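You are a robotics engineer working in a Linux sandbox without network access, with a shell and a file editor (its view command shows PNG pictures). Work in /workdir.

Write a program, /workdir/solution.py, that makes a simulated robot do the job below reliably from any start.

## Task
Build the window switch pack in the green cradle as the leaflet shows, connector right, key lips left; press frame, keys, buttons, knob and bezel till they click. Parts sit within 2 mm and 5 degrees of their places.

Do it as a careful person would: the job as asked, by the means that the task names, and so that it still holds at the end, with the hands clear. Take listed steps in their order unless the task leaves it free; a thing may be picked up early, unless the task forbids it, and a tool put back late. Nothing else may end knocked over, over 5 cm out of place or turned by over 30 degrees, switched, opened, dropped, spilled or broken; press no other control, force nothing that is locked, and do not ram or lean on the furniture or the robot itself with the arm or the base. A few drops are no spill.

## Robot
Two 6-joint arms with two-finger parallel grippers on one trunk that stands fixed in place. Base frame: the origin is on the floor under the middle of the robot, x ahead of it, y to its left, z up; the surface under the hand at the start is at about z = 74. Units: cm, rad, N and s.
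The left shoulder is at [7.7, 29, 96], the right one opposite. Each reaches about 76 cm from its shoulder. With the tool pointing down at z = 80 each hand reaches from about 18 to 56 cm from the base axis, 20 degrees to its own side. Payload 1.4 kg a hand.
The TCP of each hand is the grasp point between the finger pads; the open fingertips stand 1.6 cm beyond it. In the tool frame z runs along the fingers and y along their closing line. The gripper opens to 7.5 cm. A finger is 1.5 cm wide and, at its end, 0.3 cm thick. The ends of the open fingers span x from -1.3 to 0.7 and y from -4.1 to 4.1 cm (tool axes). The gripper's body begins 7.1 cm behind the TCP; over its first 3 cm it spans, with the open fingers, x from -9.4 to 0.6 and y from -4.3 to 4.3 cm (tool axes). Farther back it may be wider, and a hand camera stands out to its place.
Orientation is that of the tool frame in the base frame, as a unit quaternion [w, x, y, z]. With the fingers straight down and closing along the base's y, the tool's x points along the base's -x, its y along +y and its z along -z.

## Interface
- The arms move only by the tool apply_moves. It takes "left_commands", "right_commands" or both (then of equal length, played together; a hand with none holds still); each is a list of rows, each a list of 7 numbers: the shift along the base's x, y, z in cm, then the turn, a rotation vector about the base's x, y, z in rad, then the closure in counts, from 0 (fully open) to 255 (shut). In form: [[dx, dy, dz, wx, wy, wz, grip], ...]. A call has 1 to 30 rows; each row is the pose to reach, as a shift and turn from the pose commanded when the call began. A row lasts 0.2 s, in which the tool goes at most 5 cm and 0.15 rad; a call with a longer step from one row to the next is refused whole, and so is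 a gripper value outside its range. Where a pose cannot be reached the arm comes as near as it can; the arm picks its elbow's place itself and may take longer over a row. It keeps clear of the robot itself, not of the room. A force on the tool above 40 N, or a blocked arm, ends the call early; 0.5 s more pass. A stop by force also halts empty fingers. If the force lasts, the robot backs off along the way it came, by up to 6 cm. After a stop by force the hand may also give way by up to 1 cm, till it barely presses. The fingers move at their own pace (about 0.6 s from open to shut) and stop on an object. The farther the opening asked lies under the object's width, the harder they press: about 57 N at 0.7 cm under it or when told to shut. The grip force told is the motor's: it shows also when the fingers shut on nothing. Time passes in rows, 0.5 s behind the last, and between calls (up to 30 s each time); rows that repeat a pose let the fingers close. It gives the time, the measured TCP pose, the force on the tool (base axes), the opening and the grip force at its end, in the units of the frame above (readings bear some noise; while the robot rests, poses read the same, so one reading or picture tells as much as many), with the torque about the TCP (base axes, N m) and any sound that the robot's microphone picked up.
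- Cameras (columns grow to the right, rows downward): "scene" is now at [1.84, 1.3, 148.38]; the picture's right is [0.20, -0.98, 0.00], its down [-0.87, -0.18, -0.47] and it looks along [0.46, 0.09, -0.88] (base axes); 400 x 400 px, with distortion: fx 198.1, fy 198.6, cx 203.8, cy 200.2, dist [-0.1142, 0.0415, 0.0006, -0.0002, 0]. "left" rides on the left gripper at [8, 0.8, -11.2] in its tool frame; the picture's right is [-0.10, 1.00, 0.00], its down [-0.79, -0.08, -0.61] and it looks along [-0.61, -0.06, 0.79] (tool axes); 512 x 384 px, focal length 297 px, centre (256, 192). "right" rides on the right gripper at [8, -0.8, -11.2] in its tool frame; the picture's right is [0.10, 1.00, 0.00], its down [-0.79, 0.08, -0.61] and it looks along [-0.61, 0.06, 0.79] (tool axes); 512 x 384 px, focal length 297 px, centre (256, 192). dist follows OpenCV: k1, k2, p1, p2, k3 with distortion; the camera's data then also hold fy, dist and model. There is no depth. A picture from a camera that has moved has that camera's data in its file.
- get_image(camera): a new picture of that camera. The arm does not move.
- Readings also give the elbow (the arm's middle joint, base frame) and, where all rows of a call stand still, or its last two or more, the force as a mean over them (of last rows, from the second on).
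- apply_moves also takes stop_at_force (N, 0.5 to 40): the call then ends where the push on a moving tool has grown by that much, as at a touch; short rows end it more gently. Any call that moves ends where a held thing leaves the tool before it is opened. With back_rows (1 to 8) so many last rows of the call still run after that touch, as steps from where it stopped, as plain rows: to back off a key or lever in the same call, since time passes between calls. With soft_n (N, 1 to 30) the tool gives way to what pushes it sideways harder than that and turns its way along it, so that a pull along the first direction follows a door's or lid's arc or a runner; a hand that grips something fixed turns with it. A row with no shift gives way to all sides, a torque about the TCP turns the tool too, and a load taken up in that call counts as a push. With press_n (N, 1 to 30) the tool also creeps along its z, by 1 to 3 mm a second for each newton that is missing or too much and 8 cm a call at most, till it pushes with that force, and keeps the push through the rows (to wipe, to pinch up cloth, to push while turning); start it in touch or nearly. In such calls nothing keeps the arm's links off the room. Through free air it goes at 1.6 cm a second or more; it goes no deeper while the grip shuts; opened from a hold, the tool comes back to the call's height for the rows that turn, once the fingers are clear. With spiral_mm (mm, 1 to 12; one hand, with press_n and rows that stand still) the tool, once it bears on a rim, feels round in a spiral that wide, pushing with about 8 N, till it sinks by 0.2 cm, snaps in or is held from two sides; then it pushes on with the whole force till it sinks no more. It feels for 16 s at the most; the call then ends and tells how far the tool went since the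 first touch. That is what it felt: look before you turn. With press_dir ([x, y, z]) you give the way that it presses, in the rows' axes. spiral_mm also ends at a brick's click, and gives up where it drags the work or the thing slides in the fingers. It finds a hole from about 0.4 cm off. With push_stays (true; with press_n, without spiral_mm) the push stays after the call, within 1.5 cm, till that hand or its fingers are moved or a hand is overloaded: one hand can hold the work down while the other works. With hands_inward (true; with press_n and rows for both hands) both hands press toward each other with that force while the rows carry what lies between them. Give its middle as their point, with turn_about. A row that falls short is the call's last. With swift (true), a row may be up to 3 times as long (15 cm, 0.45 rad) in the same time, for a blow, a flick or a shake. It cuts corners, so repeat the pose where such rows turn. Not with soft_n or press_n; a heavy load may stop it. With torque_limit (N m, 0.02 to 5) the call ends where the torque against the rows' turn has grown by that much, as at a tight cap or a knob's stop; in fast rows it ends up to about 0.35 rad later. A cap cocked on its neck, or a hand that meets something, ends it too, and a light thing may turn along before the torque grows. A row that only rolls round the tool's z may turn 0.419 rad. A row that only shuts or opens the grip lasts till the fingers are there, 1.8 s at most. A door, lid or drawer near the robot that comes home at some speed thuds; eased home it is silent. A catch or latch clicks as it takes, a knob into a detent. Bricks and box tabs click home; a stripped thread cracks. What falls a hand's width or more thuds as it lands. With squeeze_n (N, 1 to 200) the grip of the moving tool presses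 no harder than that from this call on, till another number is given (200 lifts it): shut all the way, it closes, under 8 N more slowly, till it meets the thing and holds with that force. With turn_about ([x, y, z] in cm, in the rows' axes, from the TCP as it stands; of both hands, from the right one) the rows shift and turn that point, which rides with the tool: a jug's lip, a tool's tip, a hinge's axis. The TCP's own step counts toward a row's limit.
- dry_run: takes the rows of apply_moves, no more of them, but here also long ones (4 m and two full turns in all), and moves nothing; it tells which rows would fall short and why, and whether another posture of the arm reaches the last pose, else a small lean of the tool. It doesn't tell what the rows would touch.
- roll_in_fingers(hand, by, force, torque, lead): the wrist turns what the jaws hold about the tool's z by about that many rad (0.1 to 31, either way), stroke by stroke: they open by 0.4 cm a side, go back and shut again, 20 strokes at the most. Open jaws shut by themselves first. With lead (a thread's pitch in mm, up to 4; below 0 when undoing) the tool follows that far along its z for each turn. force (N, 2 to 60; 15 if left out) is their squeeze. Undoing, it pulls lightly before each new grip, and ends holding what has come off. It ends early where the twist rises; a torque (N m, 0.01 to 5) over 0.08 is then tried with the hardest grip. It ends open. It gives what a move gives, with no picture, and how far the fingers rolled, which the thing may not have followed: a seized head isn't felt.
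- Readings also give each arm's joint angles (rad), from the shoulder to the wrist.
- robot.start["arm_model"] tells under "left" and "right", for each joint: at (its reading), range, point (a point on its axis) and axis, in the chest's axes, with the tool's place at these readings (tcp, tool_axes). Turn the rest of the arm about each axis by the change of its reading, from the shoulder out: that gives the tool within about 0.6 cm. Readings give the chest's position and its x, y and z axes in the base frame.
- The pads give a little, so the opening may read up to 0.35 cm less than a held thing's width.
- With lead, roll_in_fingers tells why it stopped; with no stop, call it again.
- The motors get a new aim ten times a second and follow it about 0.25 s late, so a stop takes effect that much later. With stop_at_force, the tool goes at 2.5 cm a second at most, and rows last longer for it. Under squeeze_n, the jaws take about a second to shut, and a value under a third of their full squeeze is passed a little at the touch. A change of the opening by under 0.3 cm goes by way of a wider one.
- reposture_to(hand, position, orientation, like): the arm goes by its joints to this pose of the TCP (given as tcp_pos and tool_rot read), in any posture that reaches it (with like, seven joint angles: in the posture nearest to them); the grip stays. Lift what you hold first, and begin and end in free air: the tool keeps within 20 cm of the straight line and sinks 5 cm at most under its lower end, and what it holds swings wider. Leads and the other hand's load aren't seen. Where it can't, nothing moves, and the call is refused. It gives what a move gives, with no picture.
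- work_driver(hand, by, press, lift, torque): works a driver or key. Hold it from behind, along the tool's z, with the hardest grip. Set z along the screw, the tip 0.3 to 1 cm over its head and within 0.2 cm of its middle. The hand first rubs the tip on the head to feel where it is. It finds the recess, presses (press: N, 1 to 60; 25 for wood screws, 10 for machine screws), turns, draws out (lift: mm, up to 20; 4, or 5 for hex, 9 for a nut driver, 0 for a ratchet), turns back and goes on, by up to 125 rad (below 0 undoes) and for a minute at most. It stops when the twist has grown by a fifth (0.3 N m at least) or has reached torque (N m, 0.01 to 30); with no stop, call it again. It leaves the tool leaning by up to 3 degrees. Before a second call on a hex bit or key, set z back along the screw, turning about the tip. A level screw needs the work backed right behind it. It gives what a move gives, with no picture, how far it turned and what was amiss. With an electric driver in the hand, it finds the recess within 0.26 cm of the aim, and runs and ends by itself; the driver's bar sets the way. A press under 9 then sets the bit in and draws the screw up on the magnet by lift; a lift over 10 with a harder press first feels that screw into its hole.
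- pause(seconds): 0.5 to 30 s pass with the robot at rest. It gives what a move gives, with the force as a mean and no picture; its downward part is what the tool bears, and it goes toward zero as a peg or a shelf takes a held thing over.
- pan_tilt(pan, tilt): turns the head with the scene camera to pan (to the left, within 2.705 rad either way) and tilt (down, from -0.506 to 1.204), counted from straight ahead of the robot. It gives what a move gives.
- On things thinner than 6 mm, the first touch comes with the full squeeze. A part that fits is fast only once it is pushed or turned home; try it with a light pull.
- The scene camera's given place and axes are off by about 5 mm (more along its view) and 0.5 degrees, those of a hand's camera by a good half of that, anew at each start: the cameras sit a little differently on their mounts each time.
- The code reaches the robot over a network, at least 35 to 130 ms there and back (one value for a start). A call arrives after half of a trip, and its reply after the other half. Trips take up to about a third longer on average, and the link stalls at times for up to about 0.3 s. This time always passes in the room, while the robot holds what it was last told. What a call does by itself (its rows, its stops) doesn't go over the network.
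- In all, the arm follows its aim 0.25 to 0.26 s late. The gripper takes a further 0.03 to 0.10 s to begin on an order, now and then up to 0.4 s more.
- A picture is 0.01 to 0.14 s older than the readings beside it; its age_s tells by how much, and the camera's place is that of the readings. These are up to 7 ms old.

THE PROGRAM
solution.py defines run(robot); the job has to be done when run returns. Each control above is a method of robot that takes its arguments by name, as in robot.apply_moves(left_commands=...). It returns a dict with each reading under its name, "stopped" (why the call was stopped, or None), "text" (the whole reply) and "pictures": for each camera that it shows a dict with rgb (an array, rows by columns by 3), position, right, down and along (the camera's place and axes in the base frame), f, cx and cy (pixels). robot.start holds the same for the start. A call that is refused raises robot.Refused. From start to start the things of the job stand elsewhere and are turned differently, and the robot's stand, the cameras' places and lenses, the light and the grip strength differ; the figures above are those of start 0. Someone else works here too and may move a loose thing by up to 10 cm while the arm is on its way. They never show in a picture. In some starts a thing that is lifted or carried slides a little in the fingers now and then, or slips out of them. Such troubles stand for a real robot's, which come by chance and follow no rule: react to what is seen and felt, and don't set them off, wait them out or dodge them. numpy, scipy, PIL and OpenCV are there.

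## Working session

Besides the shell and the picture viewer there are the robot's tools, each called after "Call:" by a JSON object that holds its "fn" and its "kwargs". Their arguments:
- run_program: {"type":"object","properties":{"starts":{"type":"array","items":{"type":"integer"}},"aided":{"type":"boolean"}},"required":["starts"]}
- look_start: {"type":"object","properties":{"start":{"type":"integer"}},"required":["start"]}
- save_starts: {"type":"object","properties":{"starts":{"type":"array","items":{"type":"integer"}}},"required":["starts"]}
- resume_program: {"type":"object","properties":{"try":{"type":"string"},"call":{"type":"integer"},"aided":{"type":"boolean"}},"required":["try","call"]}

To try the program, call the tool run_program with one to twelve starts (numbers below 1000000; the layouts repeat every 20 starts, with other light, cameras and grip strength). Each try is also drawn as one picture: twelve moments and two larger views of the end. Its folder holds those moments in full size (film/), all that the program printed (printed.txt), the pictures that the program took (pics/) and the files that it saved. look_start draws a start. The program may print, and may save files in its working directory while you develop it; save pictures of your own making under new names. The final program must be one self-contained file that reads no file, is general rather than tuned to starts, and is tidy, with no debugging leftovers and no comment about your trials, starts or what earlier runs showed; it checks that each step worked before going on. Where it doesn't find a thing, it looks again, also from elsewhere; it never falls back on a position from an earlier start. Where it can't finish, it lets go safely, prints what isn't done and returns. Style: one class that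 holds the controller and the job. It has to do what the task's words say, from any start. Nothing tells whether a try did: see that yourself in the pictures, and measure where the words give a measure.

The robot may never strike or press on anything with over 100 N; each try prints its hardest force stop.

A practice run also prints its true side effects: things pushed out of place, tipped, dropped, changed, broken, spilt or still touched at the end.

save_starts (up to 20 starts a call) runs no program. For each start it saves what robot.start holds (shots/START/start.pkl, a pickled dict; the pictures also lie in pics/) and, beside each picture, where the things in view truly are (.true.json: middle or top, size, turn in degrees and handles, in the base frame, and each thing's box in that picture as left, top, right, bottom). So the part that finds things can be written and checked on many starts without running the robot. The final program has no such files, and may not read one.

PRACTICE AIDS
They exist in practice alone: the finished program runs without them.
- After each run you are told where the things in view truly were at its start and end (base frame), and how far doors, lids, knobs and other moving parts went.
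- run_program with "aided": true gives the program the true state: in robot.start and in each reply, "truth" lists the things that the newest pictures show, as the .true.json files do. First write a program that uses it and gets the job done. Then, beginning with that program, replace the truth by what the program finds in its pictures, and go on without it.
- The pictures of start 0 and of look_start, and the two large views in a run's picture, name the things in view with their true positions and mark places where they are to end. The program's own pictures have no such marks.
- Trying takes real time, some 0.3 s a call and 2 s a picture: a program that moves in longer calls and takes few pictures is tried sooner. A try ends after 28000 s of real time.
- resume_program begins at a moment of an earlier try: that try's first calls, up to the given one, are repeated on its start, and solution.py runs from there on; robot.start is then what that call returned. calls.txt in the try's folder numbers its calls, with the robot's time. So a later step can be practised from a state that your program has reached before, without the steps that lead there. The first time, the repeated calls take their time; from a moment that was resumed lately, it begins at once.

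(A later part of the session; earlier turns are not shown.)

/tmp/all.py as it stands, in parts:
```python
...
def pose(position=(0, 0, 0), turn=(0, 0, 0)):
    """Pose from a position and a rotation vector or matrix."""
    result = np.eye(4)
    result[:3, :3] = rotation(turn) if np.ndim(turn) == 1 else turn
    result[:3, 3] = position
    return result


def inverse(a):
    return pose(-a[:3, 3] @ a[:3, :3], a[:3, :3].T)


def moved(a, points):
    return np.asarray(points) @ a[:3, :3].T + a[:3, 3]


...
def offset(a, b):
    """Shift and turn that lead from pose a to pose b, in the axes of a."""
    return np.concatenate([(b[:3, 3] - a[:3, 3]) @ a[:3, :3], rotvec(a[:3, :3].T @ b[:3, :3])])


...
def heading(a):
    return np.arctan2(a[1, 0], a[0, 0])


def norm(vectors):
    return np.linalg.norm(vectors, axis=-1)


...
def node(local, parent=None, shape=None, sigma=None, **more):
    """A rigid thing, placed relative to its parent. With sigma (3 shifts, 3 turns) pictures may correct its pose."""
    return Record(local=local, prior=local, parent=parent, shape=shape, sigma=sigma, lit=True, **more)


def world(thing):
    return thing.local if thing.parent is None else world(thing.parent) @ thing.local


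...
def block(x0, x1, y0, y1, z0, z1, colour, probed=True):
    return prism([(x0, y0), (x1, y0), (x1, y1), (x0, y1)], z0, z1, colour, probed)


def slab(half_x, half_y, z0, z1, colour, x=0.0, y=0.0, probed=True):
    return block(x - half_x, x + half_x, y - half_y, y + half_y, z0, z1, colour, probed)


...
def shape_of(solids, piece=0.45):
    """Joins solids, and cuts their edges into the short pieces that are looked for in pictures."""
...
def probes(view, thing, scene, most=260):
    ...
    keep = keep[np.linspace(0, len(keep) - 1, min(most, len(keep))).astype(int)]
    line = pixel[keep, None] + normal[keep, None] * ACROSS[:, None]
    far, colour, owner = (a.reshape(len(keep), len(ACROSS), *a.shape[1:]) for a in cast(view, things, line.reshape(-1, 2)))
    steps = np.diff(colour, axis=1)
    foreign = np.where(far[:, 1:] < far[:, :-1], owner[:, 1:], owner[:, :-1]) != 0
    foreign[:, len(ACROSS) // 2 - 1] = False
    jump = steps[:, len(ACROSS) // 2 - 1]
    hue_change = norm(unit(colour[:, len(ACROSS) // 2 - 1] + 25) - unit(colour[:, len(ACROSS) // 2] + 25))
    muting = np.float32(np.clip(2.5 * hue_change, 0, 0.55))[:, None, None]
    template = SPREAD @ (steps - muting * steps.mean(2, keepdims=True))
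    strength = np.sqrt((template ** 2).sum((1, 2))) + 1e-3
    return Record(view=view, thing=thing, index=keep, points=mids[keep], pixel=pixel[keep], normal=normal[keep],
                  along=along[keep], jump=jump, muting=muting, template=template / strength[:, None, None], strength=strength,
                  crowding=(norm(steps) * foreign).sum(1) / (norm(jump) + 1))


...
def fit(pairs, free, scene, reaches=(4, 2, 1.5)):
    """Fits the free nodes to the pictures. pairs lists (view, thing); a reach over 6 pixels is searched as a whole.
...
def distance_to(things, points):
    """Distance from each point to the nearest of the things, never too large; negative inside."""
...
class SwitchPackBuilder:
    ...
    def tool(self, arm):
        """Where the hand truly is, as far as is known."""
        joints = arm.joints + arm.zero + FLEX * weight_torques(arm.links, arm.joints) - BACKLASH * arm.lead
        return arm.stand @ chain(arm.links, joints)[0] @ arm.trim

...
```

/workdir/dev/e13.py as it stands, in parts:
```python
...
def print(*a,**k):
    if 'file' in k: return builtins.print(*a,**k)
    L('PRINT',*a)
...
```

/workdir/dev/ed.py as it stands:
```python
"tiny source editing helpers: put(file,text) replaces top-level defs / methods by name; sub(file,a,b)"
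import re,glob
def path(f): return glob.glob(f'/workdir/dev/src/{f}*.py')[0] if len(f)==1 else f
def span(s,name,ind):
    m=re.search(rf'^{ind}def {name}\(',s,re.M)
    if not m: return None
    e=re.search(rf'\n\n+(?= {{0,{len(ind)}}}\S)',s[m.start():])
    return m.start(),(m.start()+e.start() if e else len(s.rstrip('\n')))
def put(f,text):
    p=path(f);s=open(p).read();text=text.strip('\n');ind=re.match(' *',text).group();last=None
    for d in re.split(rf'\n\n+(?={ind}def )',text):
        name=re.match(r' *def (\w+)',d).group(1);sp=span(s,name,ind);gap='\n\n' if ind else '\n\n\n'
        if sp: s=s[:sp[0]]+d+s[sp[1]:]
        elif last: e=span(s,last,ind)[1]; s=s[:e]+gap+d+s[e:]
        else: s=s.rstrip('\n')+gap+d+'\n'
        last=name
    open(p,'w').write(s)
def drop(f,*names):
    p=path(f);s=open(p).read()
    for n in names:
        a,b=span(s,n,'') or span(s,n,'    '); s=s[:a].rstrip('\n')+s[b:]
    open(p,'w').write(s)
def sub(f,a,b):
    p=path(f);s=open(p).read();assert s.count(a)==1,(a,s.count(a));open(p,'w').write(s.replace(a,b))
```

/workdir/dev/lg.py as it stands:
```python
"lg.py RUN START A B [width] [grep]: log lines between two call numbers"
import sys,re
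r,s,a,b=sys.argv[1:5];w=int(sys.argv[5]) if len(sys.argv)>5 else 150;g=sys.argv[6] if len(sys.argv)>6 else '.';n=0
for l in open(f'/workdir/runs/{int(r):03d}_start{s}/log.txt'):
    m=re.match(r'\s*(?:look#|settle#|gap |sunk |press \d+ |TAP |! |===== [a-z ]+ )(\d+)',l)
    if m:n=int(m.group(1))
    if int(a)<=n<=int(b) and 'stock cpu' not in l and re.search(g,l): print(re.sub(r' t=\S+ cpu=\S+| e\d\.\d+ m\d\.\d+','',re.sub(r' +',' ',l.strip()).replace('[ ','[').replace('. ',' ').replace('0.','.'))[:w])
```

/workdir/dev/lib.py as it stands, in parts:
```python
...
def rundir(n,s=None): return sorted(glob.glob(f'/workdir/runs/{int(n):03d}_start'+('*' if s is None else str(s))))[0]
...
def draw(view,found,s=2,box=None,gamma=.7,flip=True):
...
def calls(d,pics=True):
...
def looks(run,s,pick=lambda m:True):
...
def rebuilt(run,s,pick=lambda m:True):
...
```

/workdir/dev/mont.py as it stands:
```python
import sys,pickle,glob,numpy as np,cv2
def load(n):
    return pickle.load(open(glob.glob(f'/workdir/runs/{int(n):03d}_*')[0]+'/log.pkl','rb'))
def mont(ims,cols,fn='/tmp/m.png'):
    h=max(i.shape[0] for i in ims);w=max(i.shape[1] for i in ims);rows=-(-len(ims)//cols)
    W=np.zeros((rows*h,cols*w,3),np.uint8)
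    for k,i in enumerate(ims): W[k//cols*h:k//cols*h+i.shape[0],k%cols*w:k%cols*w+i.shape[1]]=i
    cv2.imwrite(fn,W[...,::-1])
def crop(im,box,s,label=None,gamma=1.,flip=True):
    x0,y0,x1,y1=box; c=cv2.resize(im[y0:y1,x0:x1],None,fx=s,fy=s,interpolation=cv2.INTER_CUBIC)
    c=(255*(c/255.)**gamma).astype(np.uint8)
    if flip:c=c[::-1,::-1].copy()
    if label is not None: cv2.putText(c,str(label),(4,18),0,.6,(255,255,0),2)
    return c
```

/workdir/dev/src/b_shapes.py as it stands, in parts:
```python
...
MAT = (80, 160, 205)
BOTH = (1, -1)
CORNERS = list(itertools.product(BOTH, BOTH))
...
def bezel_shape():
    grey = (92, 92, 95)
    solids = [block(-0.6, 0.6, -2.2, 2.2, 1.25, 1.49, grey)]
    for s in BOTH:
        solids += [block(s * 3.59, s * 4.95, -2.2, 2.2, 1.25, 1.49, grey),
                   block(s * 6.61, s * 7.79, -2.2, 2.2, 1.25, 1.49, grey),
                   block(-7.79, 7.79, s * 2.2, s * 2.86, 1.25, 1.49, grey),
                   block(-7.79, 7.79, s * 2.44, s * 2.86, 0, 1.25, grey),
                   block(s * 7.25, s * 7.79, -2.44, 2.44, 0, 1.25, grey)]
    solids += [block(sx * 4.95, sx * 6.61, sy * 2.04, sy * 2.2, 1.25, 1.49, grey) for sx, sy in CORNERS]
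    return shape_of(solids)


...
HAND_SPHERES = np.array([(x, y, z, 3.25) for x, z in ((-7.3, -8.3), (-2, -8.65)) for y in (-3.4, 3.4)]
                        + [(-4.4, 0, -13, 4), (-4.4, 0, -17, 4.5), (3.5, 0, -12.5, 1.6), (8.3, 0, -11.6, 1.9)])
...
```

```bash
cd /workdir/dev; python lg.py 17 13 386 403 170; cat > t.py <<'EOF'
from lib import *
C=[c for c in calls(rundir(17,13),False) if c[0]!='mark']
for c in C[398:419]:
    o=c[2];T={t['name']:t for t in o.get('truth') or []}
    h=T.get('dark grey housing') or T.get('white guide frame')
    print(o['n'],c[0],[(k[0],len(v)) for k,v in c[1].items() if 'comm' in k],o.get('left_tcp_pos'),o.get('left_finger_gap'),o.get('right_tcp_pos'),h and (h['centre'],h['yaw']))
EOF
python t.py
```

```text
look#390 l[-1.1 .2 -.8 -.1 -.1 0 ] r[-.7 .3 .3 .1 0 0 ] *cra.93 *sil.75 res.54 *fra.87 pus.46 held[-3.6 -.1 .9 -.9 -1.4 -.6]
settle#391 [-1.1 1.3 -1.1] 2 [.3 -0 .4] .4
look#395 l[-1.5 .3 -.9 -.1 -.1 0 ] r[-.6 .4 .1 .1 -0 -0 ] *cra.88 *sil.91 res.53 *fra.83 held[-.2 0 -0 -.2 .5 -0 ]
settle#395 [1 .5 .1] 2.2
settle#395 [1 .5 .1] 1 [.2 -.1 .9] .3
look#398 l[-1.2 -.3 -.6 -.1 0 0 ] r[-.4 .3 .3 0 -.1 -0 ] *cra.87 *sil.92 res.45 *fra.86 held[-.1 -0 -0 -.1 .3 -0 ]
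settle#398 [.4 .1 -0 ] .8
sunk 399 [-.9 -1.1 3 -.6 .7 -.2]
! 400 apply_moves {'heard': 'snap'}
press 1 401 [.6 -1.4 .1]
===== silver key 403 702.0
plan silver key@[14.1 4 -0 ]-15/2 s.00x0 ('left', 50, 2.4, False)
398 get_image [] None None None ([50.4, 7.6, 75.7], -45.0)
399 apply_moves [('l', 7)] [49.43, 11.16, 77.88] 1.77 [48.05, -0.23, 87.55] ([50.4, 7.7, 75.7], -45.0)
400 apply_moves [('l', 6)] [49.51, 11.19, 77.52] 1.77 [48.06, -0.21, 87.56] ([50.4, 7.6, 75.7], -45.0)
401 apply_moves [('l', 2)] [49.55, 11.15, 77.54] 1.77 [48.06, -0.2, 87.56] ([50.4, 7.6, 75.7], -45.0)
402 apply_moves [('l', 5)] [49.54, 11.15, 77.54] 2.47 [48.07, -0.19, 87.57] ([50.4, 7.6, 75.7], -45.0)
403 apply_moves [('l', 7)] [49.63, 11.34, 80.56] 2.47 [48.03, -0.21, 87.58] ([50.4, 7.6, 75.7], -45.0)
404 apply_moves [('r', 16)] [49.66, 11.31, 80.64] 2.47 [25.6, -29.53, 100.96] ([50.4, 7.6, 75.7], -45.0)
405 apply_moves [('l', 12)] [63.25, 1.44, 77.34] 3.66 [25.6, -29.54, 100.99] ([50.4, 7.6, 75.7], -45.0)
406 get_image [] None None None ([50.4, 7.6, 75.7], -45.0)
407 apply_moves [('l', 5)] [63.5, 1.46, 76.33] 3.66 [25.61, -29.55, 101.01] ([50.4, 7.6, 75.7], -45.0)
408 apply_moves [('l', 5)] [63.96, 1.21, 75.7] 3.66 [25.63, -29.56, 101.03] ([50.4, 7.6, 75.7], -45.0)
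409 apply_moves [('l', 3)] [63.66, 1.38, 75.53] 3.66 [25.64, -29.56, 101.04] ([50.4, 7.6, 75.7], -45.0)
410 apply_moves [('l', 5)] [63.52, 1.42, 75.01] 3.66 [25.65, -29.56, 101.05] ([50.4, 7.6, 75.7], -45.0)
411 apply_moves [('l', 5)] [63.56, 1.42, 75.03] 1.77 [25.65, -29.57, 101.07] ([50.4, 7.6, 75.7], -45.0)
412 get_image [] None None None ([50.4, 7.6, 75.7], -45.0)
413 apply_moves [('l', 5)] [63.67, 1.44, 76.61] 1.77 [25.66, -29.57, 101.08] ([50.4, 7.6, 75.7], -45.0)
414 apply_moves [('l', 14)] [52.88, 7.36, 84.31] 1.77 [25.64, -29.57, 101.11] ([49.4, 8.5, 79.5], -45.0)
415 apply_moves [('r', 12)] [52.29, 7.6, 83.53] 1.77 [36.15, -0.43, 90.57] ([49.4, 8.5, 79.5], -45.0)
416 get_image [] None None None ([49.4, 8.5, 79.5], -45.0)
417 get_image [] None None None ([49.4, 8.5, 79.5], -45.0)
418 pause [] [52.29, 7.6, 83.52] 1.77 [36.16, -0.39, 90.59] ([49.4, 8.5, 79.5], -45.0)
```

```bash
cd /workdir/dev; S=1 python show.py 17 13 412:x 417:x; ls /workdir/runs/017_start13/film; cat > t.py <<'EOF'
from lib import *
for b,m,V in rebuilt(17,13,lambda m:m['n'] in(412,417)):
    a=b.arms[0];T=b.tool(a);B=inverse(b.bench.local)
    print(m['n'],np.degrees(np.arcsin(-T[2,0])),np.degrees(heading(B@T)));print(np.c_[moved(B@T,HAND_SPHERES[:,:3]),HAND_SPHERES[:,3],distance_to(b.things,moved(T,HAND_SPHERES[:,:3]))-HAND_SPHERES[:,3]][-3:])
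    print([(t['name'],t['centre'],t['yaw'],t['tilt']) for t in V[0].truth if 'hous' in t['name']])
EOF
python t.py
```

```text
00_0s.png
01_182s.png
02_394s.png
03_856s.png
04_1312s.png
05_1626s.png
06_1791s.png
07_2041s.png
08_2285s.png
09_2498s.png
10_2608s.png
11_2726s.png
412 49.863474922119316 163.98136016380613
[[ 3.21  6.21 16.34  4.5   8.74]
 [ 1.68  6.89  7.41  1.6   4.4 ]
 [-0.62  7.59  3.16  1.9   1.42]]
[('dark grey housing', [50.4, 7.6, 75.7], -45.0, 0)]
417 52.8701107697725 170.8545259422846
[[ -9.56  -0.57  24.5    4.5   12.96]
 [-10.66   0.41  15.53   1.6   10.92]
 [-12.8    0.91  11.17   1.9    7.73]]
[('dark grey housing', [49.4, 8.5, 79.5], -45.0, 29)]
```

View /tmp/m.png

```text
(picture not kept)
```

```bash
cd /workdir/dev; cat > t.py <<'EOF'
from lib import *
C={c[2]['n']:c for c in calls(rundir(17,13),False) if c[0]=='get_image'}
ims=[cv2.imread(list(C[n][2]['pictures'].values())[0]['file']) for n in (412,416,417)]
cv2.imwrite('/tmp/m.png',np.hstack([im[::-1,::-1] for im in ims]))
EOF
python t.py
```

```text
(no output)
```

View /tmp/m.png

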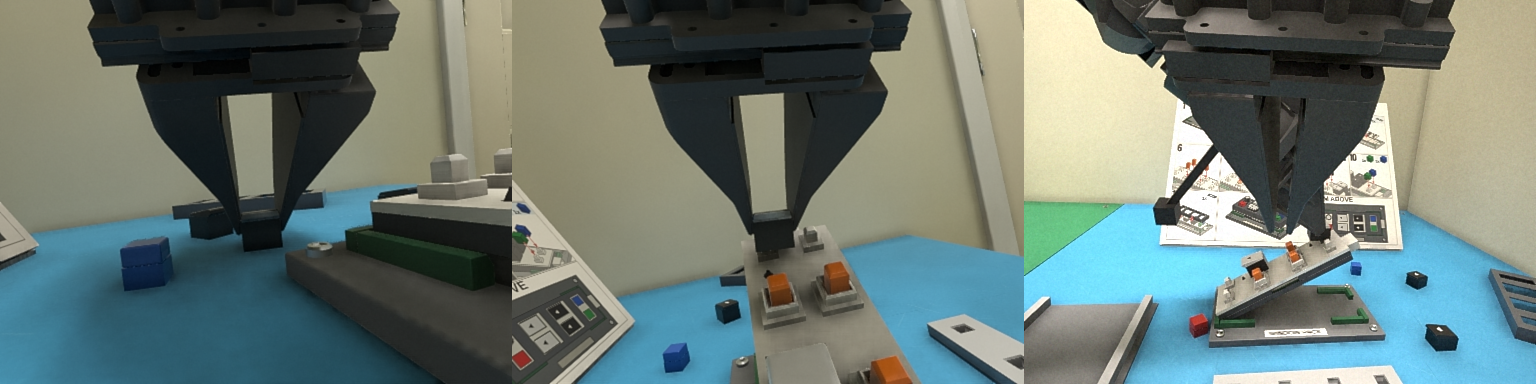

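```bash
cd /workdir/dev; cat > t.py <<'EOF'
from lib import *
C={c[2]['n']:c for c in calls(rundir(17,13),False)[1:] if c[0]!='mark'}
print(np.array(C[414][1]['left_commands'])[:,:6]); print(C[413][2]['time'],C[414][2]['time'],C[413][2]['left_joint angles'],C[414][2]['left_joint angles'],C[414][2]['left_ft_force'])
EOF
python t.py; python aims.py 17 13 l 413 414 | tail -20
```

```text
[[ -0.01  -0.03   0.97   0.     0.     0.  ]
 [ -0.03   0.1    2.7    0.     0.     0.  ]
 [ -0.05   0.18   3.74   0.     0.     0.  ]
 [ -0.06   0.21   4.18   0.     0.     0.  ]
 [ -2.09   0.84   3.19   0.02   0.01   0.03]
 [ -5.67   2.73   2.93   0.04   0.03   0.08]
 [ -9.21   4.61   2.69   0.07   0.05   0.13]
 [-12.73   6.48   2.47   0.09   0.07   0.18]
 [-14.84   7.6    2.35   0.1    0.08   0.22]
 [-15.72   8.06   2.3    0.11   0.09   0.23]
 [-16.42   8.36  -0.26   0.13   0.13   0.23]
 [-16.42   8.36  -0.43   0.13   0.13   0.23]
 [-16.42   8.36  -0.43   0.13   0.13   0.23]
 [-16.42   8.36  -0.43   0.13   0.13   0.23]]
719.5 722.9 [0.382, 1.312, 0.0, 0.726, 0.414, 1.126, -0.59] [0.408, 0.571, 0.0, 1.902, -0.206, 1.332, -0.442] [2.6, -0.9, 3.3]
413 5 q [ 0.38  1.31  0.73  0.41  1.13 -0.59] moved [ -1. -20. -25.  48.   2.   2.] aim-q [  2. -40.  -2.   1.   6.   6.] fr [ 6. 36. 20. 22. 11. 11.] felt [ -1. -18. -12. -38.   1.   2.]
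414 14 q [ 0.41  0.57  1.9  -0.21  1.33 -0.44] moved [  26. -743. 1176. -620.  206.  148.] aim-q [  5.  49.  20. 194.  18.  21.] fr [ 6. 27. 19. 25. 10. 11.] felt [  2.  27.  29. 120.  -4.  12.]
```

```bash
cd /workdir/dev; cat show.py; python lg.py 17 1 516 560 110 'look|plan|new|lost' | head -24;  python lg.py 17 0 694 712 110
```

```text
"show.py run start call[:kind[:zoom]] ... : crops of the pictures of those looks, around the named (or held) thing; suffix + overlays edges"
from lib import *
C=calls(rundir(sys.argv[1],sys.argv[2]),False);ims=[];S=int(os.environ.get('S',380))
for a in sys.argv[3:]:
    ov=a.endswith('+');a=a.rstrip('+').split(':');i=[i for i,c in enumerate(C) if c[0]=='mark' and c[1]['tag']=='look' and c[1]['n']>=int(a[0])][0];m=C[i][1]
    th=[t for t in m['things'] if (t['kind'].startswith(a[1]) if len(a)>1 and a[1] else t['held'] and not t['built'])];th=min(th,key=lambda t:norm(t['pose'][:3,3]-m['bench'][:3,3])-99*t['held']) if th else None
    for c,cam in zip(C[i-len(m['cams']):i],m['cams']):
        p=list(c[2]['pictures'].values())[0];im=cv2.imread(p['file']);v=Record(focal=p['f'],centre=np.array([255.5,191.5]))
        if th:
            sh=SHAPES[th['kind']];px,d=project(v,moved(th['pose'],(sh.low+sh.high)/2),cam);r=(float(a[2]) if len(a)>2 else norm(sh.high-sh.low)*.5+.8)*297/d
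        else: px,r=np.array([256,192.]),256
        if th and (d<0 or not(0<px[0]<512 and 0<px[1]<384)): continue
        k=S/2/r;M=np.array([[-k,0,S/2+k*px[0]],[0,-k,S/2+k*px[1]]]);o=u8(cv2.warpAffine(im,M,(S,S),flags=cv2.INTER_CUBIC).astype(float),float(os.environ.get('G',.75)))
        if ov:
            v.local=cam;v.parent=None;v.usable=np.ones((384,512),np.float32);sc=[node(t['pose'],shape=SHAPES[t['kind']]) for t in m['things']]
            for t in sc:
                q=probes(v,t,sc)
                for x,dd in zip(q.pixel,q.along) if q else []: cv2.line(o,*[tuple(((M@np.r_[x+s*dd*.22,1])*16).astype(int)) for s in(1,-1)],(0,0,255),1,cv2.LINE_AA,4)
        cv2.putText(o,str(m['n']),(3,15),0,.5,(0,255,255));ims.append(o)
w=min(len(ims),1560//S);ims+=[0*ims[0]]*(-len(ims)%w);cv2.imwrite('/tmp/m.png',np.vstack([np.hstack(ims[i:i+w]) for i in range(0,len(ims),w)]))
plan bezel@[4.2 9.9 -.1]172/0 s.82x483 ('right', 0, 1.9, False)
look#519 r[.1 .5 -.5 -0 .2 0 ] *bez.42 hou.57
look#522 r[-1 -.3 1.8 .1 0 .1]
look#524 r[.3 -.5 1 -0 -0 -.1]
look#526 r[-0 -0 0 0 0 .]
look#528 r[-.7 .1 1.2 -0 .2 .1]
+ new bezel@[4.1 9.8 -.1]172/2 s.70x260 e.00 m.00
plan bezel@[4.1 9.8 -.1]172/2 s.70x260 ('right', 0, 2.0, False)
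look#530 r[-.1 .5 -.6 0 .1 -0 ] hou.55 *bez.43
look#533 r[-.5 .1 .9 .1 0 .1]
look#535 r[.6 -.3 .1 .1 .1 -.1]
+ new bezel@[4.2 9.9 -0 ]172/0 s.79x260 e.00 m.00
plan bezel@[4.2 9.9 -0 ]172/0 s.79x260 ('right', 0, 1.8, False)
look#537 r[.2 .4 -.6 0 0 -0 ] hou.57 *bez.44
look#540 r[.1 -.2 .6 -0 -.2 0 ]
look#542 r[.9 .9 -.2 .1 -.2 -0 ]
look#544 r[-.1 .6 .2 0 0 -0 ] bla.25
look#546 l[-.1 .1 .1 -.1 -.2 -0 ] res.36 sil.60
+ new bezel@[4.2 9.9 -.1]172/0 s.72x260 e.00 m.00
plan bezel@[4.2 9.9 -.1]172/0 s.72x260 ('right', 0, 1.9, False)
look#549 r[-.2 .6 -.4 .1 .2 0 ] *bez.40
- lost bezel@[4.2 9.9 -.1]172/0 s.40x260
look#552 r[-.5 .6 1.1 .1 -0 .1]
look#555 r[.4 0 -.4 -0 .1 -0 ]
===== bezel 694 106.7
plan bezel@[2.5 9.5 -0 ]158/0 s.85x441 ('left', -30, inf, False)
TAP 694 [7.97 -.76 75.46] 3 [-6.29 -6.78 0 ]
look#697 r[-1.9 -1.7 1.7 .3 -.4 -0 ]
settle#698 [1.9 .6 3.2] 1 [.2 -.5 .6] .4
press 3 702 [-6.3 -94.7 -12.6]
view [18 5.] left
look#707 l[0 -0 -0 0 -0 -.]
view [24 -1.] right
look#710 r[.5 -.3 -.3 -.1 0 -.1]
view [10 3.] left
```

```bash
cd /workdir/dev; S=760 python show.py 17 1 519:bez:8.5 519:bez:8.5+
```

```text
(no output)
```

View /tmp/m.png

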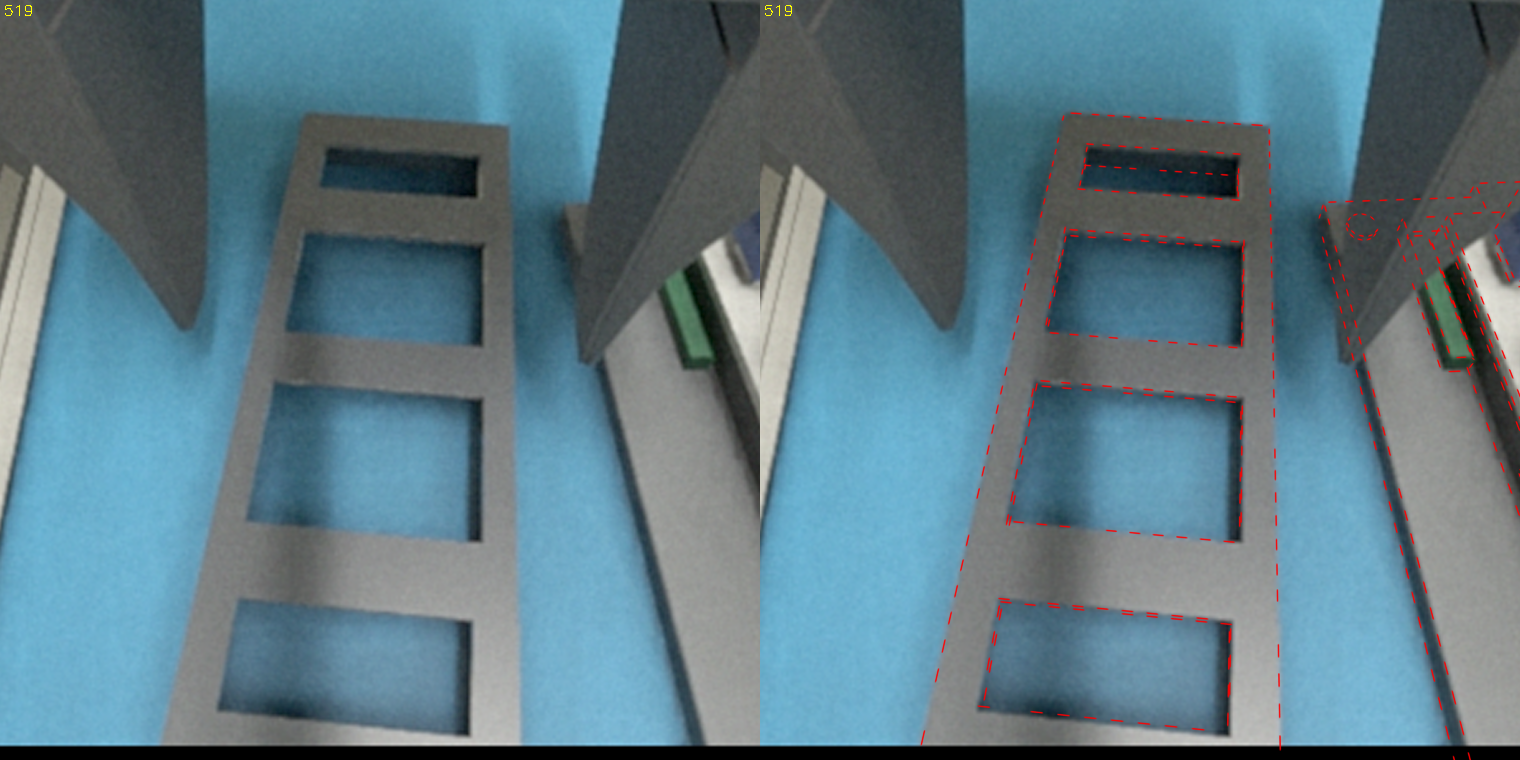

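```bash
cd /workdir/dev; cat > bz.py <<'EOF'
from lib import *
D=[]
for run,s in ((16,9),(17,1),(17,4),(17,0),(17,8),(17,11)):
    def near(m):
        for t in m['things']:
            if t['kind']=='bezel' and t['count']>150 and t['share']>.38 and len(m['cams'])==1 and norm(t['pose'][:3,3]-m['cams'][0][:3,3])<24 and not t['held']:
                rel=(inverse(t['pose'])@m['cams'][0])[:3,3]
                if all(norm(rel-o)>3 for o in seen): seen.append(rel);return True
    seen=[]
    for m,V,things,scene in looks(run,s,near):
        t=[t for t in things if t.kind=='bezel'][0];D.append((V[0],t.local,[x for x in scene if x is not t and norm(world(x)[:3,3]-t.local[:3,3])<16]))
print(len(D))
def shape(p):
    grey=(p['g'],)*2+(p['g']+3,);h=p['h'];l=h-p['t']
    S=[block(-p['a'],p['a'],-p['wy'],p['wy'],l,h,grey)]
    for s in BOTH:
        S+=[block(s*p['b'],s*p['c'],-p['wy'],p['wy'],l,h,grey),block(s*p['d'],s*p['X'],-p['wy'],p['wy'],l,h,grey),block(-p['X'],p['X'],s*p['wy'],s*p['Y'],l,h,grey),
            block(-p['X'],p['X'],s*p['iy'],s*p['Y'],0,l,grey),block(s*p['ix'],s*p['X'],-p['iy'],p['iy'],0,l,grey)]
    S+=[block(sx*p['c'],sx*p['d'],sy*p['by'],sy*p['wy'],l,h,grey) for sx,sy in CORNERS]
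    return shape_of(S)
def score(p,keep=False):
    sh=shape(p);R=[]
    for i,(v,P,sc) in enumerate(D):
        t=node(P,None,sh,[.2,.2,.1,.02,.02,.02]);R.append(fit([(v,t)],[t],sc,(3,1.5)).share[0])
        if keep: D[i]=(v,t.local,sc)
    return np.array(R)
p=dict(g=92,h=1.49,t=.24,a=.6,b=3.59,c=4.95,d=6.61,X=7.79,Y=2.86,wy=2.2,by=2.04,iy=2.44,ix=7.25)
R=score(p);best=R.mean();print(R,best)
for rnd,st in enumerate((.06,.04,.025)):
    for k in p:
        for sg in (1,-1):
            gained=False
            while True:
                q=dict(p);q[k]+=sg*st*{'g':250,'iy':2,'ix':2}.get(k,1);sc=score(q).mean()
                if sc<=best+.0005: break
                p,best,gained=q,sc,True
            if gained: break
    R=score(p);print({k:round(v,3) for k,v in p.items()},best,R,flush=True)
EOF
timeout 560 python bz.py
```

```text
14
[0.8  0.65 0.5  0.67 0.8  0.44 0.92 0.94 0.48 0.86 0.96 0.81 0.8  0.85] 0.7488757176851865
{'g': 182.0, 'h': 1.49, 't': 0.24, 'a': 0.6, 'b': 3.59, 'c': 4.95, 'd': 6.61, 'X': 7.79, 'Y': 2.86, 'wy': 2.2, 'by': 2.04, 'iy': 2.68, 'ix': 7.37} 0.8705020026915611 [0.83 0.75 0.76 0.9  0.91 0.8  0.97 0.93 0.77 0.95 0.97 0.89 0.89 0.88]
{'g': 192.0, 'h': 1.49, 't': 0.24, 'a': 0.6, 'b': 3.59, 'c': 4.99, 'd': 6.61, 'X': 7.79, 'Y': 2.86, 'wy': 2.2, 'by': 2.04, 'iy': 2.68, 'ix': 7.37} 0.8752565199953983 [0.85 0.77 0.77 0.89 0.91 0.8  0.96 0.92 0.8  0.95 0.96 0.88 0.88 0.9 ]
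{'g': 192.0, 'h': 1.49, 't': 0.24, 'a': 0.625, 'b': 3.59, 'c': 4.99, 'd': 6.61, 'X': 7.79, 'Y': 2.86, 'wy': 2.2, 'by': 2.04, 'iy': 2.68, 'ix': 7.37} 0.8764905907605028 [0.84 0.77 0.77 0.9  0.91 0.81 0.96 0.92 0.8  0.95 0.96 0.87 0.88 0.9 ]
```

```bash
cd /workdir/dev; python - <<'EOF'
from ed import *
s=open(path('b')).read()
s=s.replace('s * 2.44, s * 2.86','s * 2.66, s * 2.86').replace('s * 7.25, s * 7.79, -2.44, 2.44','s * 7.5, s * 7.79, -2.66, 2.66').replace('4.95','4.98').replace('block(-0.6, 0.6, -2.2','block(-0.61, 0.61, -2.2')
open(path('b'),'w').write(s)
sub('c','np.clip(2.5 * hue_change, 0, 0.55)','MUTE(hue_change,jump)')
EOF
cat > t.py <<'EOF'
from lib import *
import lib,collections
D=[];k=[0]
def some(m):
    k[0]+=1;return k[0]%7==0 and m['n']<700
for s in (0,1,4,8,11):
    for m,V,things,scene in looks(17,s,some):
        for v in V: D+=[(v,t,scene) for t in things if t.t['count']>20 and t.t['share']>.3]
print(len(D))
opts={'old':lambda h,j:np.clip(2.5*h,0,.55),'.7':lambda h,j:np.clip(3*h,0,.7),'.85':lambda h,j:np.clip(3.5*h,0,.85),'var':lambda h,j:np.minimum(3.5*h,np.interp(np.abs(j.mean(1)),(60,110),(.85,.55)))}
out=collections.defaultdict(lambda:collections.defaultdict(list))
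for name,f in opts.items():
    lib.MUTE=f
    for v,t,sc in D:
        x=node(t.local,None,t.shape,[.05]*3+[.01]*3);x.lit=t.lit;o=[y for y in sc if y is not t]
        r=fit([(v,x)],[x],o,(2,1.5))
        if r.count[0]<20: continue
        p=r.found[0];rms=np.sqrt(np.average(np.minimum(p.miss**2,1),weights=p.weight+1e-6))
        x=node(t.local@pose((1.3,1.1,0),(0,0,.3)),None,t.shape,[.2]*3+[.02]*3);x.lit=t.lit
        out[t.kind][name].append((r.share[0],rms,fit([(v,x)],[x],o,(3,1.5)).share[0]))
for kd,o in out.items(): print(f'{kd:13}',len(o['old']),*[f"{n}:{np.percentile(a[:,0],10):.2f}/{a[:,0].mean():.2f}/{a[:,1].mean():.2f}/f{np.percentile(a[:,2],90):.2f}".replace('0.','.') for n,a in ((n,np.array(a)) for n,a in o.items())])
EOF
python t.py
```

```text
1174
cradle        125 old:.87/.93/.30/f.16 .7:.89/.93/.30/f.15 .85:.90/.94/.30/f.14 var:.90/.94/.30/f.15
silver key    133 old:.65/.83/.33/f.27 .7:.64/.83/.33/f.27 .85:.64/.83/.33/f.27 var:.64/.83/.33/f.27
housing       76 old:.66/.83/.25/f.31 .7:.67/.83/.24/f.30 .85:.64/.83/.24/f.30 var:.67/.83/.24/f.29
bezel         106 old:.69/.81/.24/f.41 .7:.69/.82/.25/f.41 .85:.71/.84/.27/f.40 var:.70/.84/.26/f.40
black key     89 old:.78/.90/.28/f.31 .7:.78/.90/.28/f.31 .85:.78/.89/.29/f.30 var:.78/.90/.28/f.31
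rack          93 old:.99/.99/.18/f.19 .7:.99/.99/.18/f.19 .85:.99/.99/.19/f.19 var:.99/.99/.19/f.19
red button    15 old:.89/.96/.20/f.21 .7:.91/.96/.21/f.20 .85:.88/.96/.21/f.20 var:.89/.96/.21/f.20
board         13 old:.56/.81/.28/f.22 .7:.55/.81/.29/f.17 .85:.56/.81/.32/f.19 var:.56/.81/.30/f.14
pusher        112 old:.76/.90/.29/f.28 .7:.78/.90/.29/f.26 .85:.77/.90/.29/f.23 var:.78/.90/.29/f.27
pad           10 old:.68/.78/.39/f.10 .7:.66/.76/.39/f.10 .85:.63/.75/.39/f.09 var:.63/.75/.39/f.09
frame         100 old:.67/.81/.32/f.20 .7:.67/.81/.32/f.19 .85:.66/.81/.32/f.19 var:.67/.81/.32/f.19
knob          20 old:.92/.96/.23/f.22 .7:.93/.96/.23/f.21 .85:.92/.96/.22/f.19 var:.93/.96/.23/f.21
green button  15 old:.86/.93/.27/f.29 .7:.85/.93/.27/f.26 .85:.83/.92/.28/f.24 var:.85/.93/.27/f.29
blue button   17 old:.85/.96/.21/f.20 .7:.88/.96/.22/f.20 .85:.88/.96/.23/f.20 var:.93/.97/.22/f.21
rest          15 old:.51/.82/.25/f.34 .7:.50/.81/.22/f.33 .85:.44/.80/.20/f.34 var:.50/.81/.22/f.33
rails         53 old:.98/.99/.19/f.28 .7:.98/.99/.18/f.27 .85:.98/.99/.17/f.26 var:.98/.99/.18/f.27
```

```bash
cd /workdir/dev; python - <<'EOF'
s=open('bz.py').read().split("R=score(p);best")[0]+'''
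import lib
p.update(iy=2.66,ix=7.5,c=4.98,a=.61)
for m in (.55,.7,.85):
  lib.MUTE=lambda h,j:np.clip(3.2*h,0,m)
  for g in (92,115,140):
    R=score({**p,'g':g});print(m,g,R.mean().round(2),np.sort(R)[:6])
'''
exec(s)
EOF
```

```text
14
0.55 92 0.76 [0.42 0.5  0.51 0.68 0.7  0.75]
0.55 115 0.78 [0.47 0.51 0.53 0.71 0.73 0.79]
0.55 140 0.81 [0.56 0.56 0.58 0.74 0.79 0.84]
0.7 92 0.78 [0.48 0.51 0.53 0.69 0.73 0.78]
0.7 115 0.79 [0.51 0.53 0.54 0.72 0.76 0.81]
0.7 140 0.82 [0.57 0.58 0.58 0.74 0.81 0.83]
0.85 92 0.8 [0.54 0.55 0.56 0.73 0.81 0.81]
0.85 115 0.81 [0.54 0.56 0.56 0.74 0.81 0.82]
0.85 140 0.82 [0.57 0.59 0.6  0.75 0.82 0.83]
```

```bash
cd /workdir/dev; python - <<'EOF'
s=open('bz.py').read().split("R=score(p);best")[0]+'''
import lib
p.update(iy=2.66,ix=7.5,c=4.98,a=.61)
lib.MUTE=lambda h,j:np.clip(3*h,0,.7)
R=score(p);ims=[]
for i in np.argsort(R)[:2]:
  for g in (92,190):
    v,P,sc=D[i];t=node(P,None,shape({**p,'g':g}),[.2,.2,.1,.02,.02,.02]);r=fit([(v,t)],[t],sc,(3,1.5));q=r.found[0];print(offset(P,t.local),(q.score<.5).mean(),(abs(q.miss)>.8).mean())
    ims.append(cv2.resize(draw(v,r.found,3,'auto'),(380,560)))
cv2.imwrite('/tmp/m.png',np.hstack(ims)[...,::-1])
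'''
exec(s)
EOF
```

```text
14
[ 0.04  0.    0.1  -0.   -0.01 -0.  ] 0.5 0.4461538461538462
[ 0.   -0.01 -0.01 -0.01 -0.01  0.  ] 0.11923076923076924 0.1576923076923077
[ 0.01  0.01 -0.   -0.01 -0.    0.  ] 0.5019455252918288 0.4085603112840467
[ 0.05  0.   -0.07 -0.01 -0.   -0.  ] 0.17120622568093385 0.20622568093385213
```

View /tmp/m.png

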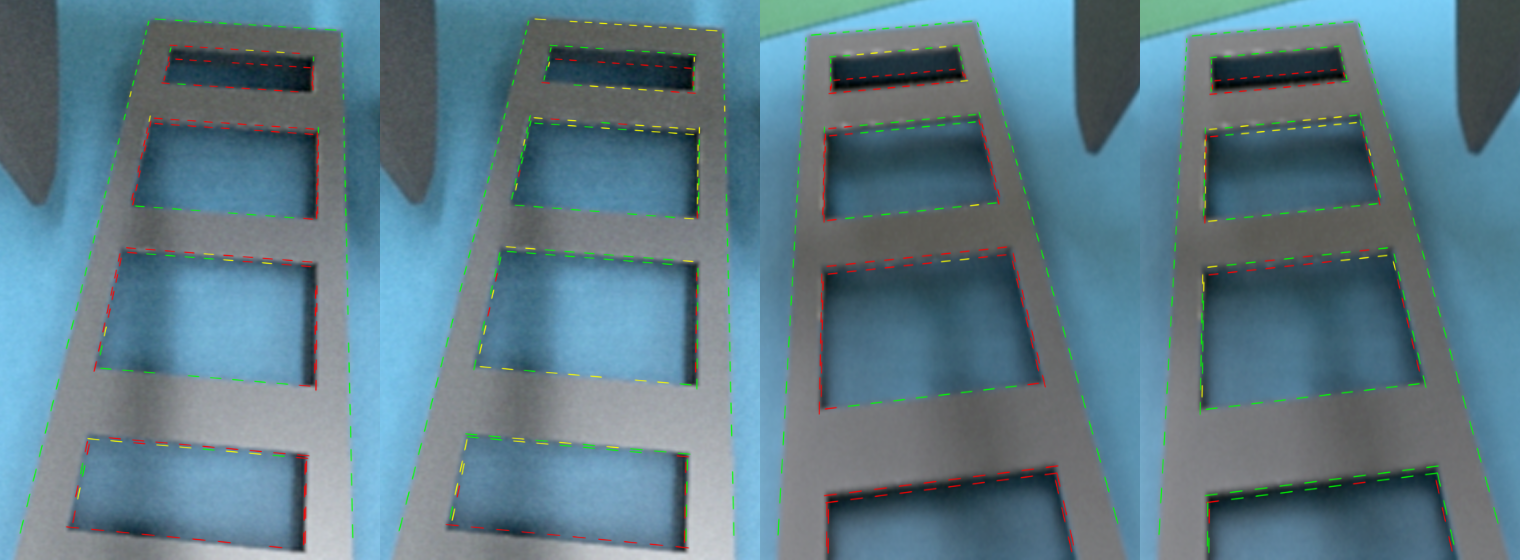

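```bash
cd /workdir/dev; python - <<'EOF'
from ed import *
sub('c','MUTE(hue_change,jump)','np.clip(3 * hue_change, 0, 0.7)')
s=open('bz.py').read().split("R=score(p);best")[0].replace("    return shape_of(S)","    return shape_of(S+[slab(7.5,2.66,0,.01,np.array(MAT)*p['f'],probed=False)])")+'''
p.update(iy=2.66,ix=7.5,c=4.98,a=.61)
for f in (.35,.45,.6):
  for g in (92,110):
    R=score({**p,'g':g,'f':f});print(f,g,R.mean().round(2),np.sort(R)[:6])
'''
exec(s)
EOF
python lg.py 17 0 712 745 100 'look|new|view'|head -20; S=500 python show.py 17 0 707:x 710:x 712:x
```

```text
14
0.35 92 0.93 [0.83 0.87 0.88 0.89 0.9  0.92]
0.35 110 0.91 [0.82 0.87 0.87 0.88 0.89 0.91]
0.45 92 0.91 [0.81 0.82 0.85 0.87 0.87 0.88]
0.45 110 0.92 [0.83 0.86 0.87 0.88 0.89 0.91]
0.6 92 0.85 [0.64 0.67 0.67 0.77 0.84 0.86]
0.6 110 0.89 [0.77 0.79 0.8  0.8  0.87 0.87]
look#713 l[-1.4 -2.4 1.5 .3 -.3 .1]
view [-19 -3.] left
look#715 l[-.5 -.9 .8 -.2 -.2 -.1] sil.43
view [10 17.] left
look#719 l[0 0 -0 -0 0 .]
view [0 19.] left
look#721 l[-.2 -1 -.3 0 -0 0 ]
view [-15 19.] left
look#723 l[-.3 -.7 .1 -.1 -.2 .1]
view [16 -3.] right
look#725 r[.9 .2 1 -.1 0 -.1]
view [26 5.] left
look#730 l[0 -0 -0 0 -0 -.]
view [-25 -17.] left
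look#732 l[-.8 -0 .9 -.2 -.3 -.1]
view [-18 -15.] left
look#734 l[.4 -.6 .7 -.2 -.1 0 ]
view [-2 -3.] right
look#737 r[.3 -.3 .3 0 -.1 -.1]
view [18 17.] left
```

View /tmp/m.png

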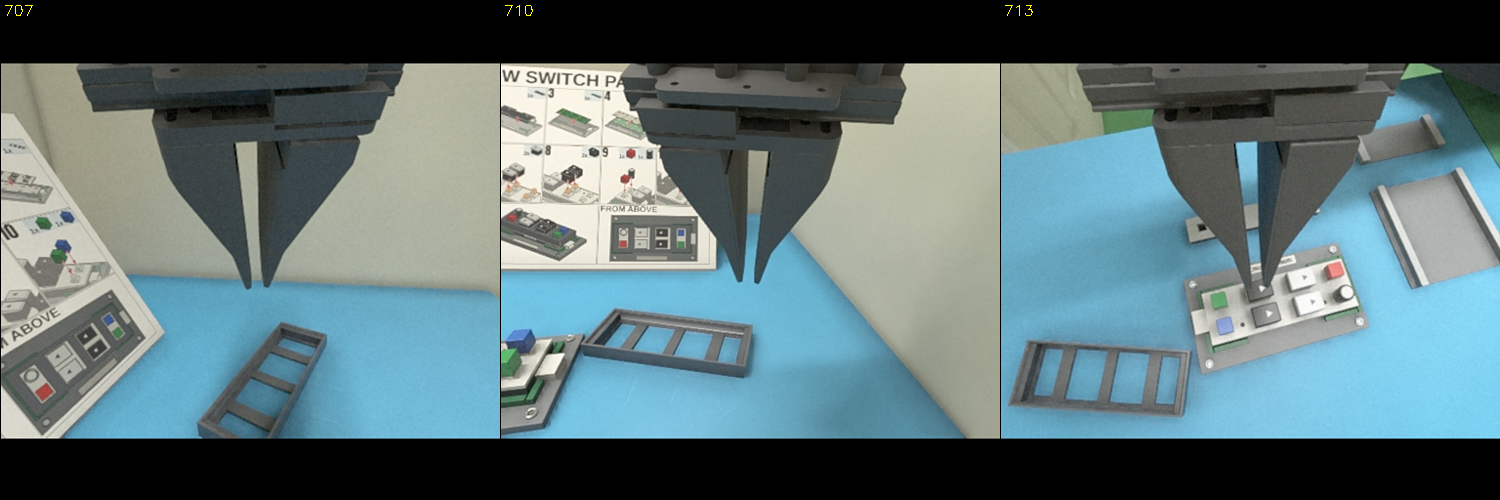

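```bash
cd /workdir/dev; python lg.py 17 11 396 436 110 'plan|press|TAP'; python aims.py 17 11 r 399 406 | tail; cat > t.py <<'EOF'
from lib import *
last=None
for c in calls(rundir(17,11),False)[1:]:
    if c[0]=='get_image' and c[2]['n']>380:
        for t in c[2]['truth']:
            if t['name'].startswith('silver') and t['centre'][0]>60 and (t['centre'],t['yaw'])!=last: last=(t['centre'],t['yaw']);print(c[2]['n'],last,end='; ')
print([t['centre'] for t in pickle.load(open('truths.pkl','rb'))[11] if t['kind']=='silver key'])
EOF
python t.py | cut -c1-900
```

```text
plan silver key@[22.5 5.8 -0 ]29/0 s.00x0 ('left', -30, inf, False)
TAP 396 [7.42 -3.1 75.78] 3 [-7.32 -3.04 0 ]
press 3 405 [-31.3 -85.8 -2.2]
plan silver key@[22.3 5.8 -0 ]27/0 s.99x69 ('left', -30, inf, False)
TAP 409 [7.3 -2.88 75.78] 3 [-7.28 -3.06 0 ]
press 3 414 [-3.8 -82.5 -17.1]
plan silver key@[22.2 5.9 -0 ]27/0 s.98x70 ('left', -30, inf, False)
TAP 418 [7.33 -2.79 75.78] 3 [-7.33 -3.09 0 ]
press 3 423 [-31.7 -84.4 -18.4]
plan silver key@[22.1 6 -0 ]30/0 s.99x69 ('left', -30, inf, False)
TAP 427 [7.33 -2.65 75.78] 3 [-7.38 -3.13 0 ]
press 3 432 [-31.2 -84 -15.5]
plan silver key@[22.1 6.2 -0 ]29/0 s.98x69 ('left', -30, inf, False)
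TAP 436 [7.47 -2.5 75.78] 3 [-7.55 -3.21 0 ]
400 6 q [ 0.41  1.24  1.16 -0.32  1.42 -1.13] moved [ -2.  32. -12. -28. -11.  -7.] aim-q [ -6.  23.  -9. -15. -10.  -9.] fr [ 6. 35. 20. 28.  9. 11.] felt [ -4.   5. -10. -42.   0. -13.]
401 3 q [ 0.41  1.24  1.16 -0.29  1.42 -1.13] moved [ 0. -2.  3. 26.  0.  6.] aim-q [-2.  2. -3. -1. -4.  5.] fr [ 6. 35. 20. 28.  9. 11.] felt [ 1.  6.  4. 15. -4.  2.]
402 3 q [ 0.41  1.24  1.16 -0.31  1.41 -1.13] moved [  0.  -0.  -0. -21.  -3.  -4.] aim-q [-3.  0.  0.  6. -4. -4.] fr [ 6. 35. 20. 28.  9. 11.] felt [-4. -3. -0. -0.  6.  2.]
403 3 q [ 0.41  1.24  1.16 -0.3   1.42 -1.13] moved [-0. -1.  1. 13.  3.  5.] aim-q [-3.  1. -1.  5.  5.  3.] fr [ 6. 35. 20. 28.  9. 11.] felt [-4.  4.  4. 18. 11.  6.]
404 28 q [ 0.41  1.03  1.72 -0.6   1.42 -1.13] moved [   5. -207.  558. -302.    7.   -0.] aim-q [  5. -22.  17.  10.   2.  13.] fr [ 6. 31. 17. 27.  9. 11.] felt [ -1. -10.   8.   9.  10.   2.]
405 2 q [ 0.41  1.04  1.72 -0.6   1.42 -1.13] moved [-2.  1. -1. -0. -0. -1.] aim-q [ 2. -0.  0.  0.  0.  1.] fr [ 6. 31. 17. 27.  9. 11.] felt [ 1.  4.  8. 27. -0.  5.]
406 7 q [ 0.41  0.95  1.74 -0.53  1.42 -1.13] moved [  2. -90.  26.  75.   2.   0.] aim-q [  1. -29.   7.  18.   5.   4.] fr [ 6. 31. 18. 27.  9. 11.] felt [ -6. -11.   3.   3.  19.   3.]
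384 ([69.6, -3.6, 74.9], -15.0); 407 ([69.6, -3.4, 74.9], -16.0); 416 ([69.7, -3.3, 74.9], -16.0); 425 ([69.7, -3.2, 74.9], -16.0); 434 ([69.8, -3.0, 74.9], -16.0); 444 ([69.9, -2.8, 74.9], -17.0); 592 ([69.9, -2.7, 74.9], -17.0); 852 ([70.0, -2.5, 74.9], -18.0); 946 ([70.1, -2.4, 74.9], -19.0); [[60.8, 0.0, 74.9], [69.6, -3.6, 74.9]]
```

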